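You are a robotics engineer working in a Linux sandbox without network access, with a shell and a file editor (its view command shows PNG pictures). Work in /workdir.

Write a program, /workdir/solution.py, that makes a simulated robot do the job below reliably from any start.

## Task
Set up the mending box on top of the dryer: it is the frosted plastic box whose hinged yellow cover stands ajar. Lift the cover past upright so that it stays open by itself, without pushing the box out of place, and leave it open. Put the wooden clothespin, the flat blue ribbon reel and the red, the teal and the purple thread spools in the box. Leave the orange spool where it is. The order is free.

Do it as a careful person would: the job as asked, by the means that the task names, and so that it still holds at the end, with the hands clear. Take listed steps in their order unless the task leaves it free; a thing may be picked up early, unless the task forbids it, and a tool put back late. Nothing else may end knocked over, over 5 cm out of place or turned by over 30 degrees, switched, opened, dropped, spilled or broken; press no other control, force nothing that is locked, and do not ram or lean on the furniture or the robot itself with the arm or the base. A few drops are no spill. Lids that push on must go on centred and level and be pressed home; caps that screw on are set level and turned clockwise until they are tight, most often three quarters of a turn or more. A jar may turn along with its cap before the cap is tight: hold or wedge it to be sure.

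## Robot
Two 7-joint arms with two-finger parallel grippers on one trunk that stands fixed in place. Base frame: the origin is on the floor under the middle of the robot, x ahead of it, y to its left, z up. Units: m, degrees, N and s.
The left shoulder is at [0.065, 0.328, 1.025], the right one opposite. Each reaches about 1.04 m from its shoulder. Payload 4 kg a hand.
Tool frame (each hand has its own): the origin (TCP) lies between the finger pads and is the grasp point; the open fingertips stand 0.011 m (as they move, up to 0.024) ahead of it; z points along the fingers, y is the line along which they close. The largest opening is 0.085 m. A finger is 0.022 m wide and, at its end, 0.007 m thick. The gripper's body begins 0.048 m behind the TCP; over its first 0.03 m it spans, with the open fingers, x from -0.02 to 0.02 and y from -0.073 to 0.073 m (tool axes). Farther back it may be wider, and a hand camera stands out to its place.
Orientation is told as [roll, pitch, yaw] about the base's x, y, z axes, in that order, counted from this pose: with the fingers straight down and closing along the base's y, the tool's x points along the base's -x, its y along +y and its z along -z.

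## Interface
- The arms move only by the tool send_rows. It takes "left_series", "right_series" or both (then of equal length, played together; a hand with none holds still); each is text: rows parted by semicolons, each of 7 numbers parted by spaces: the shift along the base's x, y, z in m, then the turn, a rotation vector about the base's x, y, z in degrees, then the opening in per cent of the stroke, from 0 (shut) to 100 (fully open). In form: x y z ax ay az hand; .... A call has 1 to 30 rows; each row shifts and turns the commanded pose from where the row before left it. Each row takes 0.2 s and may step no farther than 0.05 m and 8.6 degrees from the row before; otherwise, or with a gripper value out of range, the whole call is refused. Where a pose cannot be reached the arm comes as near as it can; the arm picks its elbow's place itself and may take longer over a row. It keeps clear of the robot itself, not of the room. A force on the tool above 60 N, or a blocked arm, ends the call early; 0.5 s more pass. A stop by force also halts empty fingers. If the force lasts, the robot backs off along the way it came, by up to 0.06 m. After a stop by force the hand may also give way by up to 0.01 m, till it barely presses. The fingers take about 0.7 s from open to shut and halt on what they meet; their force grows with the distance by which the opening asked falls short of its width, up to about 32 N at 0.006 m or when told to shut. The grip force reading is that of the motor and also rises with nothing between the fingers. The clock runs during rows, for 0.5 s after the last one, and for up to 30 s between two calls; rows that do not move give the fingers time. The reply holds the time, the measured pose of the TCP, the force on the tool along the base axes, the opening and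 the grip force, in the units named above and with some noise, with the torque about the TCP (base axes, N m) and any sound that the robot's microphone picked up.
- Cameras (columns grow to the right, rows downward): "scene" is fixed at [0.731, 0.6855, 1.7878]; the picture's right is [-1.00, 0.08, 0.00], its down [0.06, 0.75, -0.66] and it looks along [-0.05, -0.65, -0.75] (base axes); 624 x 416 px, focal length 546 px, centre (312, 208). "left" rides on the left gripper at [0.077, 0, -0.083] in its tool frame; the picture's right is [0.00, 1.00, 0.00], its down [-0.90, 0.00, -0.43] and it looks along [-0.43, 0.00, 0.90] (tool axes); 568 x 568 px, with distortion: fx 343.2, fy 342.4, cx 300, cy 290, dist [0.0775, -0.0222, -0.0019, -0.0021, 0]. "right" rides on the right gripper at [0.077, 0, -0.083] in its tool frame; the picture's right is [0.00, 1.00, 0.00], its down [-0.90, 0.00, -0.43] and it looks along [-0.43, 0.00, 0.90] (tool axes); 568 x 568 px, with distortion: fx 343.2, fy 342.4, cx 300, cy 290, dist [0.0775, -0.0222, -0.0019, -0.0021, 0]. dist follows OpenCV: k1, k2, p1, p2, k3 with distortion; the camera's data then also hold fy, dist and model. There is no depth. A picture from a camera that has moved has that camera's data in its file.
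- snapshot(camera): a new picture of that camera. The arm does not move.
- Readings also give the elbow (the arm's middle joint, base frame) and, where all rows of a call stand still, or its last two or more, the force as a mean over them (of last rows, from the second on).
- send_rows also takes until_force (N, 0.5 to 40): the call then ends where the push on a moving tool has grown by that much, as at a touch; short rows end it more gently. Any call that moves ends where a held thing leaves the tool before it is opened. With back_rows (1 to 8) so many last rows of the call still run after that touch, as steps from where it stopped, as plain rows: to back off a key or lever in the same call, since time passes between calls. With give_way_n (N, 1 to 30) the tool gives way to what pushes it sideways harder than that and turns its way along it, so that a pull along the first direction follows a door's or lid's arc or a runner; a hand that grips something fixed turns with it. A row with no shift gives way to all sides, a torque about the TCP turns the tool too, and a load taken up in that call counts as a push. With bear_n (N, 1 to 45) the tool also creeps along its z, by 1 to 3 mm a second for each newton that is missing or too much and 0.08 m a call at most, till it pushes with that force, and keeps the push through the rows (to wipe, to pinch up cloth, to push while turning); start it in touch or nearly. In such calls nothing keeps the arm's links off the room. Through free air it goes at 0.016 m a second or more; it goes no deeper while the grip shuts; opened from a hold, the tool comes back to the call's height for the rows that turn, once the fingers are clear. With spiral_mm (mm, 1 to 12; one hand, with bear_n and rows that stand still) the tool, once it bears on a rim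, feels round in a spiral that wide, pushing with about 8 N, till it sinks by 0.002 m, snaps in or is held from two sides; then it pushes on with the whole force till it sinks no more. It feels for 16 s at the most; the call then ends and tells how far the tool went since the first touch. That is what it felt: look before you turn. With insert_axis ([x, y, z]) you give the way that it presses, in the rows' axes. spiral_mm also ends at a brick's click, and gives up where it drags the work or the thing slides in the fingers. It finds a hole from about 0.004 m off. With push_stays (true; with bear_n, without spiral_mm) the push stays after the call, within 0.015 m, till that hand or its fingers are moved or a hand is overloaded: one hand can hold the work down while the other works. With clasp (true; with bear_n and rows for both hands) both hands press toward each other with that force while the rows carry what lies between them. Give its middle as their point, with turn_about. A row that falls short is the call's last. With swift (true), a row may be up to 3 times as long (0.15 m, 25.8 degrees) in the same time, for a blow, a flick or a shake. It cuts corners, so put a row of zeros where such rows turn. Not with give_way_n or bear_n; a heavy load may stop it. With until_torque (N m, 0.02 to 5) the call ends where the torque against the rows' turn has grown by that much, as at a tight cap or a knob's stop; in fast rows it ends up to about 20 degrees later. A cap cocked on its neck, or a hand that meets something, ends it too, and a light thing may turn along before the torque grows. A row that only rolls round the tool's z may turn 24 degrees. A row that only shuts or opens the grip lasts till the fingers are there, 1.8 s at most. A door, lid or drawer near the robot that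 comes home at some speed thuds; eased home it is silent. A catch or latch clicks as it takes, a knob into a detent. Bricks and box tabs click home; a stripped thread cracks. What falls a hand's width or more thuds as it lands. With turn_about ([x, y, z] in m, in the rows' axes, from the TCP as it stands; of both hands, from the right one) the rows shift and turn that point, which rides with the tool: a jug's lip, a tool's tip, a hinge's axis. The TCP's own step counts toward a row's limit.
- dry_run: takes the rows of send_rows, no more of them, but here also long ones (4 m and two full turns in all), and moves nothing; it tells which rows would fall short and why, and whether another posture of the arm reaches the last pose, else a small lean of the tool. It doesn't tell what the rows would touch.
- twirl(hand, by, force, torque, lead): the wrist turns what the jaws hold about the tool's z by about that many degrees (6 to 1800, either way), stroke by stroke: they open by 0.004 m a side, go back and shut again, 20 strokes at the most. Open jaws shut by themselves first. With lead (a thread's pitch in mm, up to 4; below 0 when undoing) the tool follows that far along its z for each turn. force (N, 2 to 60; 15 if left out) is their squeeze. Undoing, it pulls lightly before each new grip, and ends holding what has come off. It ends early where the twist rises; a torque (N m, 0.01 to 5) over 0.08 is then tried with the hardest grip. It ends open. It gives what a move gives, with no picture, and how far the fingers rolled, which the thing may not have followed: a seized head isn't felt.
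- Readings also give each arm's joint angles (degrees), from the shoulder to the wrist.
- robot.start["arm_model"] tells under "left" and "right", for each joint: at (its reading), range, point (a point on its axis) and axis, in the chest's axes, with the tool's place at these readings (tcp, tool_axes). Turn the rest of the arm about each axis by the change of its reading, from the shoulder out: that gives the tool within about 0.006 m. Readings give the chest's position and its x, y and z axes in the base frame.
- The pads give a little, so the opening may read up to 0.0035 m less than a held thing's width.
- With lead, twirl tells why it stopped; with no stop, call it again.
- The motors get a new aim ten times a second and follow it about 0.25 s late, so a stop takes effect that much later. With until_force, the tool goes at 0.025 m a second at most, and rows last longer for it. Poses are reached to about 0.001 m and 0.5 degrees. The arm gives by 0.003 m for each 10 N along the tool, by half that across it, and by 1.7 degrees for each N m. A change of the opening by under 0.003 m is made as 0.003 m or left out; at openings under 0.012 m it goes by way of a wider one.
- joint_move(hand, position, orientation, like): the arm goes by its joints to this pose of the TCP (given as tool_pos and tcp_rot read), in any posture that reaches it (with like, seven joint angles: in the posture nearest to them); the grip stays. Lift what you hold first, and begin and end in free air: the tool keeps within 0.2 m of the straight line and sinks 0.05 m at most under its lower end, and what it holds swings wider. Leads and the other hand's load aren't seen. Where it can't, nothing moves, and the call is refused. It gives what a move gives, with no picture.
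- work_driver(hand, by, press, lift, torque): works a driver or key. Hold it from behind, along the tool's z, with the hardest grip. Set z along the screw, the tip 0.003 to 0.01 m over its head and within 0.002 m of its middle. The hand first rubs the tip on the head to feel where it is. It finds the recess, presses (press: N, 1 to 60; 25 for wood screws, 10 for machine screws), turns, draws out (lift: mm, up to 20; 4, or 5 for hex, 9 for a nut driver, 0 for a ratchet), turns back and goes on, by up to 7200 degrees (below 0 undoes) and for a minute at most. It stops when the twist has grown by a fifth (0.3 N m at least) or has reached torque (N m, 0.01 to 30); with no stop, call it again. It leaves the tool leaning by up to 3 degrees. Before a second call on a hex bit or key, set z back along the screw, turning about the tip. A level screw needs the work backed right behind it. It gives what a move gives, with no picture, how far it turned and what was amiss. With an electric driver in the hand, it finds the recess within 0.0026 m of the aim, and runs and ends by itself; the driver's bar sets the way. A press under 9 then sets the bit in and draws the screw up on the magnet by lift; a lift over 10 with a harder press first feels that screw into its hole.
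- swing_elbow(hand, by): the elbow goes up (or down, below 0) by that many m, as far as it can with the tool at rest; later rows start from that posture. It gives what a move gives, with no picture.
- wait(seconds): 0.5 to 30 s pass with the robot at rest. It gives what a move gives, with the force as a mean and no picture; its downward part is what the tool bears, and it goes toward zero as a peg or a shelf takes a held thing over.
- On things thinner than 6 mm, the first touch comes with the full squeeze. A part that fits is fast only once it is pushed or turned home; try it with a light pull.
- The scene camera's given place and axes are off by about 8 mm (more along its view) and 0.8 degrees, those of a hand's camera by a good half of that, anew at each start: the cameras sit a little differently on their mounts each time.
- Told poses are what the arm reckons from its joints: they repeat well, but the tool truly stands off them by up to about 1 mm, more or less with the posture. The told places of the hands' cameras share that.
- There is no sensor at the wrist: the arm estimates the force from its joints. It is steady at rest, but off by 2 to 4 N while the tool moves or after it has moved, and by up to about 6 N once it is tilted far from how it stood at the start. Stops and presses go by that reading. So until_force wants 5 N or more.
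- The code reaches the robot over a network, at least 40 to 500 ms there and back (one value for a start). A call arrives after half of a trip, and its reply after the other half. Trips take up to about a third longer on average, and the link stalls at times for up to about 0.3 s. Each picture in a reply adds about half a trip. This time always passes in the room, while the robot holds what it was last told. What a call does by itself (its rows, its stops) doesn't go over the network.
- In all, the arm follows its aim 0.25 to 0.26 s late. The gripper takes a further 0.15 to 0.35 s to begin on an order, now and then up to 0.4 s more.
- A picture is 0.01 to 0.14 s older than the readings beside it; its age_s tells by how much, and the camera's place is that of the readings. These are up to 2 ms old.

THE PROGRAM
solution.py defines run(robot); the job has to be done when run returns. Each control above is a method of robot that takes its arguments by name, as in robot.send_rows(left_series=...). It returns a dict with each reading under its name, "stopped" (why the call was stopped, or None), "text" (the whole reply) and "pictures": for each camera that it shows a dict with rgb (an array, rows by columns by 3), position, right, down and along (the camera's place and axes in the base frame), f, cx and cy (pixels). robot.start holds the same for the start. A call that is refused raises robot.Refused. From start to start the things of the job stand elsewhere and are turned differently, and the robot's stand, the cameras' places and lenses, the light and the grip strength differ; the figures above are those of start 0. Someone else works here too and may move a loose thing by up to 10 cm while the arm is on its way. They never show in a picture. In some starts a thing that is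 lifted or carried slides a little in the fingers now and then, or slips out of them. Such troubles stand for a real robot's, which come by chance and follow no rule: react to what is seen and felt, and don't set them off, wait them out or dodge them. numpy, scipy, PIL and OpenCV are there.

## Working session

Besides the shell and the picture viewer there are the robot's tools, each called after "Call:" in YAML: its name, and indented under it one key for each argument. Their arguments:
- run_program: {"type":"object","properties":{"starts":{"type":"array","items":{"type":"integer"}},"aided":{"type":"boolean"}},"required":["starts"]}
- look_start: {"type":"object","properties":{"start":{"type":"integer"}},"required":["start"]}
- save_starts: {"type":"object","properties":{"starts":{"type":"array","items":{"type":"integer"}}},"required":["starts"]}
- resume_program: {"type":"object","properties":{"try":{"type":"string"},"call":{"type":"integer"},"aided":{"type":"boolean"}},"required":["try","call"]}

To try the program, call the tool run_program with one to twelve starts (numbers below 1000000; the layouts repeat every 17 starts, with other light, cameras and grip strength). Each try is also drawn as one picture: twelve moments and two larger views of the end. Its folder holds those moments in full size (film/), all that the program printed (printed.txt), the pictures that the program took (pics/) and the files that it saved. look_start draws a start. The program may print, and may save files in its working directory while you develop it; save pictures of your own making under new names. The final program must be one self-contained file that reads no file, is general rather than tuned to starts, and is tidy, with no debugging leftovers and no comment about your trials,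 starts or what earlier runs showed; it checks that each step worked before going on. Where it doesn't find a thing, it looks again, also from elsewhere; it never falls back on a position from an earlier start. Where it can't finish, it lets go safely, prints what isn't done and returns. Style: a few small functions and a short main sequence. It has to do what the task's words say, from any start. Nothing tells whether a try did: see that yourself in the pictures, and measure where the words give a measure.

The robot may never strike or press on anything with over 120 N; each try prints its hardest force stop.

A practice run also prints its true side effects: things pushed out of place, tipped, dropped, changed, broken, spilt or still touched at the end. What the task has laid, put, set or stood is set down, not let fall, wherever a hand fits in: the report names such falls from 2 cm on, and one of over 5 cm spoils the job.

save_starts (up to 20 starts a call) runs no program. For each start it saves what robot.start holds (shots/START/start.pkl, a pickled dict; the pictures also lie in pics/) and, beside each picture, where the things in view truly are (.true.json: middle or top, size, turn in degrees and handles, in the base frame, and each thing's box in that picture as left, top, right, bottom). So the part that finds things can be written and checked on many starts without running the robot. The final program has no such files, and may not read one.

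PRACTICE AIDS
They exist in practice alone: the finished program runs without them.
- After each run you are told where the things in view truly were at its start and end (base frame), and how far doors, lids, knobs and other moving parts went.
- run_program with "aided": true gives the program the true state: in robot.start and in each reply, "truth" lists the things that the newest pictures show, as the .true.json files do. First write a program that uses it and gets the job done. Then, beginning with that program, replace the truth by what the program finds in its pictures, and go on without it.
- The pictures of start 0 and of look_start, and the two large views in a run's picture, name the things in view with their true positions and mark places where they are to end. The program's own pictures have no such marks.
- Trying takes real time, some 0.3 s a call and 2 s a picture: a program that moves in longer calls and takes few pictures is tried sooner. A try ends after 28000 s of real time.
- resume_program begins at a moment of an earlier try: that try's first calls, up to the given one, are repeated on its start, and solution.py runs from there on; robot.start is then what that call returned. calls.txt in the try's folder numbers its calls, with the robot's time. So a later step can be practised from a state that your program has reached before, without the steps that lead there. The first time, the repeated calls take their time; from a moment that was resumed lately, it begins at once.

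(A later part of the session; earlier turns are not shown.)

```bash
cd /workdir/dev; ls; cat build.sh; wc -l p*.py; cat p1_shapes.py p2_sight.py
```

```text
base.py
build.sh
cal.py
cal0.pkl
cam.py
dbg.py
e1.py
e2.py
e3.py
ed.py
geo.py
kin.py
lay.py
m0.png
m1.png
m2.png
p1_shapes.py
p2_sight.py
p3_find.py
p4_plan.py
p5_act.py
p6_job.py
replay.py
rl.py
sol.py
t.py
t1.py
t2.py
t3.py
t4.py
t5.py
t6.py
t7.py
z.png
z2.png
#!/bin/bash
# build.sh [final]
cd /workdir/dev; cat p1_shapes.py p2_sight.py p3_find.py p4_plan.py p5_act.py p6_job.py > sol.py
if [ "$1" = final ]; then cp sol.py ../solution.py; else cat sol.py dbg.py > ../solution.py; fi
python3 -m pyflakes sol.py 2>/dev/null; python3 -c "import ast;ast.parse(open('/workdir/solution.py').read())"; wc -l sol.py
  186 p1_shapes.py
  165 p2_sight.py
  120 p3_find.py
  208 p4_plan.py
  187 p5_act.py
  278 p6_job.py
 1144 total
"""Open the mending box on the dryer and put the sewing things into it."""
from collections import namedtuple
from functools import lru_cache

import cv2
import numpy as np
from scipy.ndimage import map_coordinates, maximum_filter1d
from scipy.optimize import differential_evolution, least_squares
from scipy.spatial import ConvexHull
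from scipy.spatial.transform import Rotation, Slerp

UP = np.array([0.0, 0.0, 1.0])
TOP = 0.98                  # height of the dryer's top
BOX_HALF = (0.06, 0.08, 0.045)
BOX_WALL = 0.003
HINGE = np.array([0.062, 0.0, 0.094])
OPEN_ANGLE = 119
STROKE = 0.085
TOOL_LENGTH = 0.3095        # from the wrist to the grasp point
REACH = 0.734               # from the shoulder to the wrist
HAND_DOWN = np.diag([-1.0, 1.0, -1.0])
CAMERA_PLACE, CAMERA_AIM = np.array([0.077, 0.0, -0.083]), np.array([-0.43, 0.0, 0.903])
SPOOLS = ['red spool', 'teal spool', 'purple spool']
WANTED = ['ribbon reel', 'clothespin'] + SPOOLS
EVERYTHING = ['orange spool'] + SPOOLS + ['ribbon reel', 'clothespin']

Grasp = namedtuple('Grasp', 'cost plan arm opening tilt')


# ---------------------------------------------------------------- shapes

def turn(axes, *angles):
    """Rotation matrices for successive turns (degrees) about a body's own axes."""
    angles = np.stack(np.broadcast_arrays(*angles), -1)
    turns = Rotation.from_euler(axes, angles.reshape(-1, len(axes)), degrees=True)
    return turns.as_matrix().reshape(angles.shape[:-1] + (3, 3))


def norm(vectors):
    return np.sqrt((vectors * vectors).sum(-1))


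def bearing(vector):
    return np.degrees(np.arctan2(vector[..., 1], vector[..., 0]))


class Solid:
    """A block whose edges along z are rounded, up to a cylinder; a hollow one is open on top."""

    def __init__(self, centre, half, radius=0.0, colour=None, axes=np.eye(3), hollow=False):
        self.centre, self.half, self.axes = np.array(centre, float), np.array(half, float), axes
        self.radius, self.colour, self.hollow = radius, colour, hollow

    def moved(self, position, rotation):
        return Solid(position + rotation @ self.centre, self.half, self.radius, self.colour,
                     rotation @ self.axes, self.hollow)

    def local(self, points):
        return (points - self.centre) @ self.axes

    def distance(self, points):
        """Signed distance of the points from the surface."""
        x, y, z = np.moveaxis(self.local(points), -1, 0)
        side = corner_distance(abs(x) - self.half[0] + self.radius,
                               abs(y) - self.half[1] + self.radius) - self.radius
        outer = corner_distance(side, abs(z) - self.half[2])
        if not self.hollow:
            return outer
        return np.maximum(outer, np.minimum(-side, z + self.half[2]) - BOX_WALL)

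    def corners(self):
        """Points along the lower edge, followed by those along the upper edge."""
        return self.centre + edge_points(*self.half, self.radius) @ self.axes.T

    def balls(self, radius, spacing):
        """Balls (x, y, z, radius) that line the surface from within."""
        radius = min(radius, self.half.min())
        lines = [np.linspace(-h, h, int(np.ceil(2 * h / spacing - 0.01)) + 1) for h in self.half - radius]
        grid = np.stack(np.meshgrid(*lines), -1).reshape(-1, 3)
        grid = grid[(abs(grid) > self.half - radius - 1e-6).any(1)]
        if self.radius:
            grid[:, :2] *= np.minimum(1, (self.radius - radius) / (norm(grid[:, :2]) + 1e-9))[:, None]
        return np.c_[self.centre + grid @ self.axes.T, np.full(len(grid), radius)]

    def may_hide(self, eye, target):
        """False where one face has both the eye and the target in front of it."""
        both = self.local(np.array([eye, target]))
        return not ((both > self.half).all(0) | (both < -self.half).all(0)).any()


def corner_distance(a, b):
    outside = np.sqrt(np.maximum(a, 0) ** 2 + np.maximum(b, 0) ** 2)
    return outside + np.minimum(np.maximum(a, b), 0)


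@lru_cache(None)
def edge_points(x, y, z, radius):
    count = 24 if radius else 4
    angles = (np.arange(count) + 0.5) * 2 * np.pi / count
    ring = np.c_[np.cos(angles), np.sin(angles)]
    ring = np.sign(ring) * [x - radius, y - radius] + radius * ring
    return np.vstack([np.c_[ring, np.full(count, level)] for level in (-z, z)])


def disc(radius, half_height, level=0.0, colour=None):
    return Solid((0, 0, level), (radius, radius, half_height), radius, colour)


def block(x, y, z, radius=0.0):
    spans = np.array([x, y, z])
    return Solid(spans.mean(1), (spans[:, 1] - spans[:, 0]) / 2, radius)


class Box:
    """The mending box: x runs from its front to its hinge, and the cover stands at `angle`."""

    def __init__(self, x, y, yaw, angle):
        self.values, self.yaw, self.angle = np.array([x, y, yaw, angle]), yaw, angle
        self.position, self.rotation = np.array([x, y, TOP]), turn('Z', yaw)
        self.hinge = self.position + self.rotation @ HINGE
        self.body = Solid(BOX_HALF[2] * UP, BOX_HALF, 0.012, hollow=True).moved(self.position, self.rotation)
        self.mouth = Solid(2 * BOX_HALF[2] * UP, (0.056, 0.076, 0.0), 0.01).moved(self.position, self.rotation)
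        plate = block((-0.1226, -0.0014), (-0.0818, 0.0818), (-0.0026, 0.002))
        tab = block((-0.1372, -0.1226), (-0.018, 0.018), (-0.0016, 0.0))
        self.cover = [part.moved(self.hinge, turn('ZY', yaw, angle)) for part in (plate, tab)]
        self.solids = [self.body] + self.cover

    def holds(self, point):
        return bool((abs(self.body.local(point)) < self.body.half).all())


class Thing:
    """A loose thing with its axis along z: coloured parts for the cameras, one hull for the planner."""

    def __init__(self, name, position=np.zeros(3), rotation=np.eye(3), lying=False):
        self.name, self.position, self.rotation, self.lying = name, position, rotation, lying
        if name == 'clothespin':
            self.colour = 'wood'
            shape = Solid((0, 0, 0), (0.0065, 0.0045, 0.036), colour='wood')
            parts = [shape]
        elif name == 'ribbon reel':
            self.colour = 'blue'
            shape = disc(0.035, 0.01, colour='blue')
            parts = [shape]
        else:
            self.colour = name.split()[0]
            shape = disc(0.015, 0.022)
            parts = [disc(0.013, 0.019, 0, self.colour), disc(0.015, 0.0015, 0.0205, 'wood'),
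                     disc(0.015, 0.0015, -0.0205, 'wood')]
        self.hull = shape.moved(position, rotation)
        self.parts = [part.moved(position, rotation) for part in parts]
        self.round, self.width = shape.radius > 0, 2 * shape.half[1]

    def moved(self, position, rotation):
        return Thing(self.name, position + rotation @ self.position, rotation @ self.rotation, self.lying)


def finger_tip(opening):
    """How far the fingertips stand ahead of the grasp point."""
    return np.sqrt(0.0575 ** 2 - (opening / 2 - 0.0055) ** 2) - 0.033


def finger(opening, side):
    """The pad and the links of one finger in the tool frame."""
    y, tip = opening / 2, finger_tip(opening)
    swing = np.arcsin(0.037 / 0.0575) - np.arcsin((y - 0.0055) / 0.0575)
    root = np.array([0, 0.0306, -0.0835])
    crank = root + turn('X', np.degrees(swing)) @ [0, 0.0315, -0.0038]
    inner, outer = np.array([0, y + 0.0077, tip - 0.0445]), np.array([0, y + 0.0257, tip - 0.051])
    parts = [block((-0.011, 0.011), (y, y + 0.007), (tip - 0.0375, tip)),
             block((-0.008, 0.008), (y + 0.005, y + 0.012), (tip - 0.04, tip - 0.006))]
    for a, b, width in ((inner, outer, 0.0135), (outer, crank, 0.0135), (crank, root, 0.008),
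                        (np.array([0, 0.0132, -0.0775]), inner, 0.0195)):
        axes = turn('X', np.degrees(np.arctan2(a[1] - b[1], b[2] - a[2])))
        parts.append(Solid((a + b) / 2, (width, 0.006, norm(b - a) / 2 + 0.005), axes=axes))
    return [part.moved(np.zeros(3), turn('Z', 90 - 90 * side)) for part in parts]


def hand_solids(opening):
    body = [block((-0.02, 0.02), (-0.025, 0.025), (-0.104, -0.05)),
            block((-0.016, 0.016), (-0.042, 0.042), (-0.104, -0.075)),
            block((-0.056, 0.038), (-0.018, 0.018), (-0.122, -0.083)),
            block((0.04, 0.101), (-0.013, 0.013), (-0.12, -0.083)),
            block((0.04, 0.08), (-0.048, 0.048), (-0.175, -0.137)),
            disc(0.039, 0.024, -0.126), disc(0.047, 0.105, -0.255)]
    return finger(opening, 1) + finger(opening, -1) + body


# ---------------------------------------------------------------- sight

HUES = {'red': (-2, 13, 0.28), 'orange': (20, 8, 0.3), 'teal': (187, 22, 0.17), 'blue': (223, 16, 0.42),
        'purple': (277, 32, 0.11), 'wood': (38, 12, 0.16), 'yellow': (44, 10, 0.44)}   # hue, spread, saturation


def ramp(values, width):
    return np.clip(0.5 + values / width, 0, 1)


def white_gains(rgb):
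    """Channel gains that make the many nearly grey pixels of a picture neutral."""
    pixels = rgb[::4, ::4].reshape(-1, 3).astype(float)
    pixels = pixels[(pixels.min(1) > 45) & (pixels.max(1) < 245)]
    tints = pixels / pixels.mean(1, keepdims=True)
    tint = np.ones(3)
    for _ in range(6):
        off = norm(tints - tint)
        tint = np.median(tints[off <= np.median(off)], axis=0)
    return (1 / tint).astype(np.float32)


def colour_maps(rgb):
    """For each colour, how well every pixel fits it, from 0 to 1."""
    hue, saturation, value = cv2.split(cv2.cvtColor(rgb, cv2.COLOR_RGB2HSV))
    maps = {name: ramp(spread - abs((hue - centre + 180) % 360 - 180), 6) * ramp(saturation - least, 0.3 * least)
            * ramp(value - 35, 20) for name, (centre, spread, least) in HUES.items()}
    # The glossy top mirrors the cover and the cupboards in the hue of wood, but darker.
    bright = ramp(value - min(1.05 * np.median(value), 140), 20)
    maps['shaded wood'] = np.maximum(maps['wood'] * (1 - bright), value < 45)
    maps['wood'] *= bright * ramp(0.48 - saturation, 0.06)
    return maps


class Picture:
    """An undistorted picture with its colour maps and its camera's pose."""

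    def __init__(self, data, camera, gains, mounts, hand=()):
        self.camera, self.mounts, self.hand = camera, mounts, list(hand)
        self.told = np.array(data['position']), np.array([data['right'], data['down'], data['along']]).T
        self.focal = np.array([data['f'], data.get('fy', data['f'])])
        self.middle = np.array([data['cx'], data['cy']], float)
        lens = np.vstack([np.c_[np.diag(self.focal), self.middle], UP]), np.array(data.get('dist', [0.0] * 5))
        rgb = data['rgb'].astype(np.float32)
        self.rgb = cv2.undistort(rgb * gains, *lens)
        self.filled = cv2.undistort(np.ones(rgb.shape[:2], np.float32), *lens) > 0.999
        self.maps = colour_maps(self.rgb)
        self.mount(mounts[camera])

    def mount(self, error):
        """Correct the told pose by the shift (m) and turn (rad) of the camera on its mount."""
        self.eye = self.told[0] + self.told[1] @ error[:3]
        self.axes = self.told[1] @ Rotation.from_rotvec(error[3:]).as_matrix()

    def project(self, points):
        seen = (points - self.eye) @ self.axes
        return seen[..., :2] / np.maximum(seen[..., 2:], 0.01) * self.focal + self.middle

    def on_level(self, pixel, height):
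        ray = self.axes @ np.r_[(pixel - self.middle) / self.focal, 1]
        return self.eye + ray * (height - self.eye[2]) / min(ray[2], -1e-6)

    def polygon(self, points):
        return cv2.convexHull(self.project(points).astype(np.float32))[:, 0]

    def cover_mask(self, solids, margin):
        mask = np.zeros(self.filled.shape, np.uint8)
        for corners in (solid.corners() for solid in solids):
            if ((corners - self.eye) @ self.axes[:, 2]).min() > 0.01:
                fill(mask, self.polygon(corners), 1)
        return cv2.dilate(mask, np.ones((2 * margin + 1,) * 2, np.uint8)) > 0


def fill(canvas, polygon, value):
    cv2.fillConvexPoly(canvas, np.round(polygon * 8).astype(np.int32), value, cv2.LINE_8, 3)


def blobs(mask):
    """The larger connected patches of a mask as arrays of pixels, the largest first."""
    _, labels, stats, _ = cv2.connectedComponentsWithStats(mask.astype(np.uint8))
    order = 1 + np.argsort(-stats[1:, cv2.CC_STAT_AREA])[:12]
    return [np.argwhere(labels == k)[:, ::-1] for k in order if stats[k, cv2.CC_STAT_AREA] >= 8]


def cover_outline(picture):
    """Sub-pixel points on the free edge of the largest bright yellow patch."""
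    red, green, blue = cv2.split(picture.rgb)
    yellow = np.minimum(red, 1.25 * green) - blue
    strong = cv2.blur(yellow * picture.maps['yellow'], (5, 5)).max()
    mask = (picture.maps['yellow'] + picture.maps['wood'] > 0.5) & (yellow > max(0.5 * strong, 40))
    contours = cv2.findContours(mask.astype(np.uint8), cv2.RETR_EXTERNAL, cv2.CHAIN_APPROX_NONE)[0]
    if not contours:
        return np.zeros((0, 2))
    points = max(contours, key=cv2.contourArea)[:, 0].astype(float)
    along = np.roll(points, -3, 0) - np.roll(points, 3, 0)
    across = along[:, ::-1] * [-1, 1] / (norm(along)[:, None] + 1e-9)
    offsets = np.linspace(-3, 3, 25)
    samples = points[:, None] + offsets[:, None] * across[:, None]
    slope = np.diff(map_coordinates(yellow, samples.T[::-1], order=1, mode='nearest').T) ** 2
    shift = slope @ (offsets[1:] + offsets[:-1]) / 2 / (slope.sum(1) + 1e-9)
    free = picture.filled & ~picture.cover_mask(picture.hand, 6)
    free = cv2.erode(free.astype(np.uint8), np.ones((7, 7), np.uint8), borderValue=0) > 0
    keep = free[points[:, 1].astype(int), points[:, 0].astype(int)]
    return (points + shift[:, None] * across)[keep][::3]


def outline_misfit(picture, points, box):
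    """Signed distances (pixels) of outline points from the edge of the box's cover."""
    distances = []
    for part in box.cover:
        polygon = picture.polygon(part.corners()).astype(float)
        edges = np.roll(polygon, -1, 0) - polygon
        outward = edges[:, ::-1] * [1, -1] / (norm(edges)[:, None] + 1e-9)
        distances.append((points @ outward.T - (polygon * outward).sum(1)).max(1))
    return np.minimum(*distances)


def fit_box(pictures, guess, calibrate=False):
    """The box that fits the cover's outlines, and the share of the outlines that it explains.

    When calibrating, the cameras' mount errors are fitted along with it.
    """
    outlines = [cover_outline(picture) for picture in pictures]
    if sum(map(len, outlines)) < 25:
        return guess, 0.0
    mounts = pictures[0].mounts
    cameras = sorted({picture.camera for picture in pictures}) if calibrate else []
    scale = np.r_[0.004, 0.004, 2, 4, np.tile([0.003, 0.003, 0.005, 0.006, 0.006, 0.006], len(cameras))]

    def misfits(x):
        values = x * scale
        mounts.update(zip(cameras, values[4:].reshape(-1, 6)))
        box = Box(*(guess.values + values[:4]))
        for picture in pictures:
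            picture.mount(mounts[picture.camera])
        return np.concatenate([outline_misfit(*pair, box) for pair in zip(pictures, outlines)])

    def residuals(x, tolerance):
        off = misfits(x) / tolerance
        return np.r_[np.sign(off) * np.sqrt(np.log1p(off ** 2)) * 0.5, 0.05 * x[:4], x[4:]]

    x = np.zeros(len(scale))
    for tolerance in (10, 3, 0.7):
        x = least_squares(residuals, x, args=(tolerance,), diff_step=None, jac=jacobian(residuals), max_nfev=25, xtol=1e-4, ftol=1e-4).x
    return Box(*(guess.values + (x * scale)[:4])), np.mean(abs(misfits(x)) < 1.5)


def jacobian(function):
    def slopes(x, *args):
        here = function(x, *args)
        return np.array([(function(x + 0.01 * step, *args) - here) / 0.01 for step in np.eye(len(x))]).T
    return slopes


def find_box(picture):
    """The box in a picture that shows its whole cover, with no guess to go by."""
    outline = cover_outline(picture)
    if len(outline) < 25:
        return None, 0.0
    x, y, _ = picture.on_level(outline.mean(0), TOP + 0.125)
    guesses = [Box(x, y, yaw, angle) for yaw in range(-180, 180, 15) for angle in (15, 30, 60, 90, 120)]
    guesses.sort(key=lambda box: np.mean(abs(outline_misfit(picture, outline, box))))
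    return max((fit_box([picture], guess) for guess in guesses[:6]), key=lambda fit: fit[1])
```

```bash
cd /workdir/dev; cat p3_find.py p4_plan.py
```

```text
class Evidence:
    """What one picture says for and against poses of a thing near a first guess."""

    def __init__(self, picture, guess, box, others):
        inside = box.holds(guess.position)
        solids = (box.cover if inside else box.solids) + [part for other in others for part in other.parts]
        hiding = [solid for solid in solids if solid.may_hide(picture.eye, guess.position)
                  or solid.colour == guess.colour]
        clear = picture.filled & ~picture.cover_mask(picture.hand + hiding, 2)
        if inside:
            clear &= picture.cover_mask([box.mouth], 0)
        self.picture, self.clear = picture, clear

    def count(self, thing):
        """For each part: pixels of the right colour, pixels in view, and pixels in all."""
        picture, counts = self.picture, np.zeros((len(thing.parts), 3))
        polygons = [picture.polygon(part.corners()) for part in thing.parts]
        points = np.vstack(polygons)
        low, high = np.clip([points.min(0), points.max(0) + 2], 0, self.clear.shape[::-1]).astype(int)
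        if (high <= low).any() or (thing.position - picture.eye) @ picture.axes[:, 2] < 0.05:
            return counts
        window = np.s_[low[1]:high[1], low[0]:high[0]]
        labels = np.zeros(high[::-1] - low[::-1], np.uint8)
        for k in paint_order(thing, picture.eye):
            fill(labels, polygons[k] - low, k + 1)
        framed = min(1.0, np.prod(high - low) / np.prod(np.ptp(points, axis=0) + 1))
        for k, part in enumerate(thing.parts):
            own = labels == k + 1
            seen = own & self.clear[window]
            counts[k] = picture.maps[part.colour][window][seen].sum(), seen.sum(), own.sum() / framed
        return counts

    def score(self, thing):
        right, seen, _ = self.count(thing).sum(0)
        return 2 * right - seen

    def judge(self, thing, expected):
        """How well the visible pixels fit (0 to 1), and how much of the thing is in view.

        A thing has to show its own colour, unless it is expected there and that colour is out of sight.
        """
        counts = self.count(thing)
        right, seen, whole = counts.sum(0)
        credit = 0.25 * seen * expected
        own_colour = (counts[0, 0] + credit) / (counts[0, 1] + credit + 8)
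        near, far = (self.picture.cover_mask([thing.hull], margin) for margin in (2, 6))
        around = self.picture.maps[thing.colour][far & ~near & self.clear]
        spill = max(0.0, around.sum() / (around.size + 1) - 0.25)
        return min(right / (seen + 8), own_colour + 0.2) - spill, seen / (whole + 1)

    def refine(self, make, values, steps):
        """The best thing made from values near the given ones, by a compass search."""
        values, best = np.array(values, float), self.score(make(*values))
        for size in (1, 0.4, 0.15, 0.06):
            for _ in range(8):
                before = best
                for step in np.vstack([np.diag(steps), -np.diag(steps)]) * size:
                    score = self.score(make(*(values + step)))
                    if score > best:
                        values, best = values + step, score
                if best == before:
                    break
        return make(*values)


def paint_order(thing, eye):
    return sorted(range(len(thing.parts)), key=lambda k: -norm(thing.parts[k].centre - eye))


def resting(name, x, y, yaw, level, lying):
    """A thing standing, or lying on its side, on a surface at the given height."""
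    rotation = turn('ZY', yaw, 90 * lying)
    half = Thing(name).hull.half
    return Thing(name, np.array([x, y, level + half[0 if lying else 2]]), rotation, lying)


def support_height(point, box, others):
    """The height of what a thing above this point would rest on."""
    level = TOP + BOX_WALL * box.holds(np.r_[point[:2], TOP + 0.01])
    for other in others:
        if other.name == 'ribbon reel' and norm(other.position[:2] - point[:2]) < 0.03:
            level = other.hull.corners()[:, 2].max()
    return level


def settle(picture, guess, box, others, expected=False):
    """The resting pose near a guess that fits the picture best, with its fit and share in view."""
    evidence = Evidence(picture, guess, box, others)
    level = support_height(guess.position, box, others)
    x, y, _ = guess.position
    fits = []
    for lying in (False, True) if guess.round else (True,):
        def make(x, y, yaw=0.0):
            return resting(guess.name, x, y, yaw, level, lying)
        if not lying:
            thing = evidence.refine(make, [x, y], [0.008, 0.008])
        else:
            yaw = max(range(0, 180, 12), key=lambda yaw: evidence.score(make(x, y, yaw)))
            thing = evidence.refine(make, [x, y, yaw], [0.008, 0.008, 10])
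        fits.append((thing, *evidence.judge(thing, expected)))
        if fits[0][1] > 0.75:
            break
    return max(fits, key=lambda fit: evidence.score(fit[0]))


def search(picture, name, box, others):
    """The best fit of a thing to any patch of its colour on the top or in the box."""
    model, fits = Thing(name), []
    height = model.hull.half[2 if model.round else 0]
    same = [part for other in others for part in other.parts if part.colour == model.colour]
    mask = (picture.maps[model.colour] > 0.5) & ~picture.cover_mask(picture.hand + same, 2)
    for pixels in blobs(mask):
        point = picture.on_level(pixels.mean(0), TOP + height)
        across = np.ptp(pixels, axis=0).max() * norm(point - picture.eye) / picture.focal[0]
        if norm(point - box.position) < 0.55 and 0.01 < across < 0.13 and len(fits) < 5:
            point = picture.on_level(pixels.mean(0), support_height(point, box, others) + height)
            fits.append(settle(picture, Thing(name, point), box, others))
    return max(fits, key=lambda fit: (fit[1] - 0.5) * fit[2], default=(None, 0.0, 0.0))


# ---------------------------------------------------------------- planning

def tool_rotation(azimuth, tilt, lean=0.0):
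    """Fingers tilted from straight down towards the azimuth, camera on top, leaning sideways."""
    return turn('ZXY', azimuth, lean, -np.asarray(tilt)) * [1, -1, -1]


def apply(rotations, vectors):
    return (rotations @ vectors[..., None])[..., 0]


def wrist_reach(shoulder, positions, rotations):
    return norm(positions - TOOL_LENGTH * rotations[..., 2] - shoulder)


def within_reach(shoulder, positions, rotations):
    """The rotations, each leant just as far as the arm needs to reach its position."""
    way = positions - shoulder
    far = norm(way)
    allowed = np.arccos(np.clip((far ** 2 + TOOL_LENGTH ** 2 - REACH ** 2) / (2 * far * TOOL_LENGTH), -1, 1))
    axis = np.cross(rotations[..., 2], way)
    excess = np.maximum(np.arctan2(norm(axis), (rotations[..., 2] * way).sum(-1)) - allowed, 0)
    return Rotation.from_rotvec(axis * (excess / (norm(axis) + 1e-9))[..., None]).as_matrix() @ rotations


@lru_cache(None)
def hand_balls(opening):
    fingers, body = hand_solids(opening)[:12], hand_solids(opening)[12:]
    balls = [solid.balls(0.0025, 0.006) for solid in fingers[0::6]]
    balls += [solid.balls(0.006, 0.009) for k, solid in enumerate(fingers) if k % 6]
    balls += [solid.balls(0.047 if solid.radius else 0.007, 0.018) for solid in body]
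    return np.vstack(balls)


def clearance(balls, positions, rotations, solids):
    """For each tool pose, the least distance (up to 0.03) from balls on the tool to the solids."""
    points = (balls[:, :3] @ rotations.swapaxes(-1, -2) + positions[:, None]).reshape(-1, 3)
    radii, squares = np.tile(balls[:, 3], len(positions)), (points * points) @ np.ones(3)
    gaps = np.full(len(points), 0.03)
    for solid in solids:
        bound = norm(solid.half) + 0.03 + radii
        near = np.flatnonzero(squares - points @ (2 * solid.centre) < bound * bound - solid.centre @ solid.centre)
        gaps[near] = np.minimum(gaps[near], solid.distance(points[near]) - radii[near])
    return gaps.reshape(len(positions), -1).min(1)


def lowest(balls, rotations):
    """How far the balls reach down from the grasp point."""
    return (balls[:, 3] - rotations[:, 2] @ balls[:, :3].T).max(1)


def short_of(value, wanted, unit):
    return (np.maximum(wanted - value, 0) / unit) ** 2


def crowding(gap):
    """Cost of a clearance: slight above 6 mm, 1 at about 2.5 mm."""
    return short_of(gap, 0.02, 0.04) + short_of(gap, 0.006, 0.004)


def strain(shoulder, positions, rotations):
    reach = wrist_reach(shoulder, positions, rotations)
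    return np.maximum(reach - REACH, 0) / 0.0005 + short_of(reach, 0.36, 0.02)


def way_out(shoulder, positions, rotations, slant, rise):
    """Poses of a retreat that first slants back against the fingers' way and ends higher by `rise`."""
    back = -rotations[..., 2] * [1, 1, 0]
    direction = UP * np.cos(np.radians(slant))[:, None] + back * (np.sin(np.radians(slant)) / norm(back))[:, None]
    places = [positions + direction * share * rise for share in (0, 0.15, 0.35, 0.6, 0.85)]
    places.append(places[-1] * [1, 1, 0] + (positions + rise * UP) * UP)
    return [(place, within_reach(shoulder, place, rotations)) for place in places]


def way_clearance(balls, way, solids):
    positions, rotations = (np.concatenate(column) for column in zip(*way))
    return clearance(balls, positions, rotations, solids).reshape(len(way), -1).min(0)


class Plan:
    """The cheapest of a family of ways for an arm; `way` leads from the goal out to free air."""

    def __init__(self, evaluate, bounds, near=None):
        low, high = np.array(bounds, float).T
        random = np.random.default_rng(0)
        if near is None:
            crowd = random.uniform(low, high, (600, len(low)))
            crowd = crowd[np.argsort(evaluate(*crowd.T)[0])[:60]]
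        else:
            crowd = np.clip(near + random.normal(0, 0.04, (40, len(low))) * (high - low), low, high)
            crowd[0] = np.clip(near, low, high)
        self.values = differential_evolution(lambda x: evaluate(*x)[0], bounds, init=crowd, maxiter=50, atol=0.005, rng=0,
                                             mutation=(0.4, 0.9), recombination=0.9, strategy='randtobest1bin',
                                             polish=False, vectorized=True, updating='deferred').x
        cost, gap, way = evaluate(*self.values[:, None])
        self.cost, self.gap = cost[0], gap[0]
        self.way = [(position[0], rotation[0]) for position, rotation in way]


def plan_grasp(shoulder, thing, solids, opening, wanted_tilt=None, near=None):
    """A grasp across the thing's axis; with a wanted tilt, one that suits setting it into the box."""
    axis, tip = thing.rotation[:, 2], finger_tip(thing.width)
    axis = axis * (1 if thing.lying else np.sign(axis[2]))
    end = thing.hull.half[2] - 0.002
    span = (-0.7 * end, 0.7 * end) if thing.lying else (0, end)
    spread, closed = hand_balls(opening), hand_balls(thing.width)
    pads = closed[closed[:, 2] > tip - 0.006]

    def evaluate(azimuth, tilt, lean, slant, along, pad_x, pad_z):
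        rotations = tool_rotation(azimuth, tilt, lean)
        contact = thing.position + along[:, None] * axis + (0 if thing.round else 0.004) * UP
        positions = contact - apply(rotations, np.c_[pad_x, 0 * pad_x, tip - pad_z])
        way = way_out(shoulder, positions, rotations, slant, 0.085)
        gap = np.minimum(way_clearance(spread, way, solids), clearance(pads, positions, rotations, solids))
        own_gap = way_clearance(spread, way[:3], [thing.hull])
        height = positions[:, 2] - lowest(np.vstack([spread, pads]), rotations) - TOP
        skew = np.degrees(np.arcsin(abs(rotations[:, :, 1] @ axis)))
        cost = (crowding(gap) + 0.5 * short_of(own_gap, 0.007, 0.005) + short_of(own_gap, 0.002, 0.002)
                + short_of(height, 0.0035, 0.001) + strain(shoulder, positions, rotations)
                + short_of(np.minimum(0.011 - abs(pad_x), pad_z), 0.008, 0.005)
                + (skew / 35) ** 2 + (lean / 45) ** 2 + short_of(tilt, 25, 20) + (tilt / 200) ** 2 + ((azimuth - ahead) / 200) ** 2
                + 0.3 * ((along - (0 if thing.lying else end)) / 0.025) ** 2 + 0.1 * (pad_z / 0.02) ** 2)
        if wanted_tilt is not None:
            cost += ((tilt - wanted_tilt) / (25 if thing.lying else 12)) ** 2
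        return cost, gap, way

    ahead = bearing(thing.position - shoulder)
    return Plan(evaluate, [(ahead - 85, ahead + 85), (10, 86), (-75, 75), (0, 85), span,
                           (-0.009, 0.009), (0.002, 0.016)], near)


def in_fingers(thing, position, rotation):
    """The thing in the tool frame, once the closing pads have centred it and squared it up."""
    axis = rotation.T @ thing.rotation[:, 2] * [1, 0, 1]
    axis /= norm(axis)
    return Thing(thing.name, rotation.T @ (thing.position - position) * [1, 0, 1],
                 turn('Y', np.degrees(np.arctan2(axis[0], axis[2]))), thing.lying)


def release_opening(opening):
    return round(min(opening + 0.011, STROKE), 3)


def plan_setting(shoulder, held, opening, solids, frame, area, level_at, preference, near=None):
    """A way to set a held thing down within an area of a frame, on the surface given by level_at."""
    hand = np.vstack([hand_balls(release_opening(opening)), hand_balls(round(opening, 3))[:112]])
    load = held.hull.balls(0.004, 0.008)
    origin, axes = frame

    def evaluate(x, y, azimuth, tilt, lean, slant, fall):
        rotations = tool_rotation(azimuth, tilt, lean)
        spots = origin + np.c_[x, y, 0 * x] @ axes.T
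        positions = spots - apply(rotations, held.position)
        level = level_at(spots)
        positions[:, 2] = level + fall + lowest(load, rotations)
        way = way_out(shoulder, positions, rotations, slant, 0.115)
        raised = [(positions + 0.007 * UP, rotations)] + way[1:]
        gap = np.minimum(way_clearance(hand, way, solids), way_clearance(load, raised, solids))
        height = positions[:, 2] - lowest(hand, rotations) - level
        axis = rotations @ held.rotation[:, 2]
        slope = np.degrees(np.arcsin(np.clip(abs(axis[:, 2]), 0, 1)))
        askew = slope if held.lying else 90 - slope
        cost = (crowding(gap) + short_of(height, 0.003, 0.001) + strain(shoulder, positions, rotations)
                + fall / 0.03 + (fall / 0.02) ** 2 + (askew / (40 if held.lying else 16)) ** 2 + (lean / 60) ** 2
                + ((azimuth - ahead) / 200) ** 2 + preference(spots, axis))
        return cost, gap, way

    ahead = bearing(origin - shoulder)
    return Plan(evaluate, [*area, (ahead - 60, ahead + 60), (10, 86), (-60, 60), (0, 50), (0, 0.04)], near)


def plan_view(shoulder, balls, solids, point, swing, tilt, lean, distance):
    """A free pose near the wanted one from which the hand's camera looks at a point."""
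    def evaluate(azimuth, tilts, leans, distances):
        rotations = tool_rotation(azimuth, tilts, leans)
        positions = point - apply(rotations, CAMERA_PLACE + distances[:, None] * CAMERA_AIM)
        gap = clearance(balls, positions, rotations, solids)
        cost = (short_of(gap, 0.03, 0.003) + strain(shoulder, positions, rotations) + ((tilts - tilt) / 20) ** 2
                + ((azimuth - ahead - swing) / 20) ** 2 + ((leans - lean) / 20) ** 2 + ((distances - distance) / 0.06) ** 2)
        return cost, gap, [(positions, rotations)]

    ahead = bearing(point - shoulder)
    return Plan(evaluate, [(ahead - 70, ahead + 70), (20, 88), (-45, 45), (0.15, 0.7)]).way[0]


def plan_route(shoulder, balls, solids, ceiling, start, goal):
    """Poses from start to goal that pass over the solids as low as they can, if need be in a bow."""
    rotations = Rotation.from_matrix([start[1], goal[1]])
    count = 2 + int(norm(goal[0] - start[0]) / 0.03 + (rotations[1] * rotations[0].inv()).magnitude() / 0.3)
    shares, lifts = np.linspace(0, 1, count)[:, None], np.arange(0, 0.26, 0.015)
    rotations = Slerp([0, 1], rotations)(shares[:, 0]).as_matrix()
    inward = (shoulder - (start[0] + goal[0]) / 2) * [1, 1, 0]
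    routes = []
    for bow in (0, 0.07, 0.14):
        line = start[0] + shares * (goal[0] - start[0]) + bow * np.sin(np.pi * shares) * inward / norm(inward)
        needed = np.zeros(count)
        for lift in lifts:
            places = line + lift * UP
            blocked = clearance(balls, places, within_reach(shoulder, places, rotations), solids) < 0.018
            needed[blocked] = lift + lifts[1]
        places = line + maximum_filter1d(needed, 3)[:, None] * UP
        leant = within_reach(shoulder, places, rotations)
        cost = (needed.max() + bow / 3 + short_of(clearance(balls, places, leant, [ceiling]).min(), 0.025, 0.02)
                + strain(shoulder, places, leant).max() / 50)
        routes.append((cost, list(zip(places, leant)) + [goal]))
    return min(routes, key=lambda route: route[0])[1]
```

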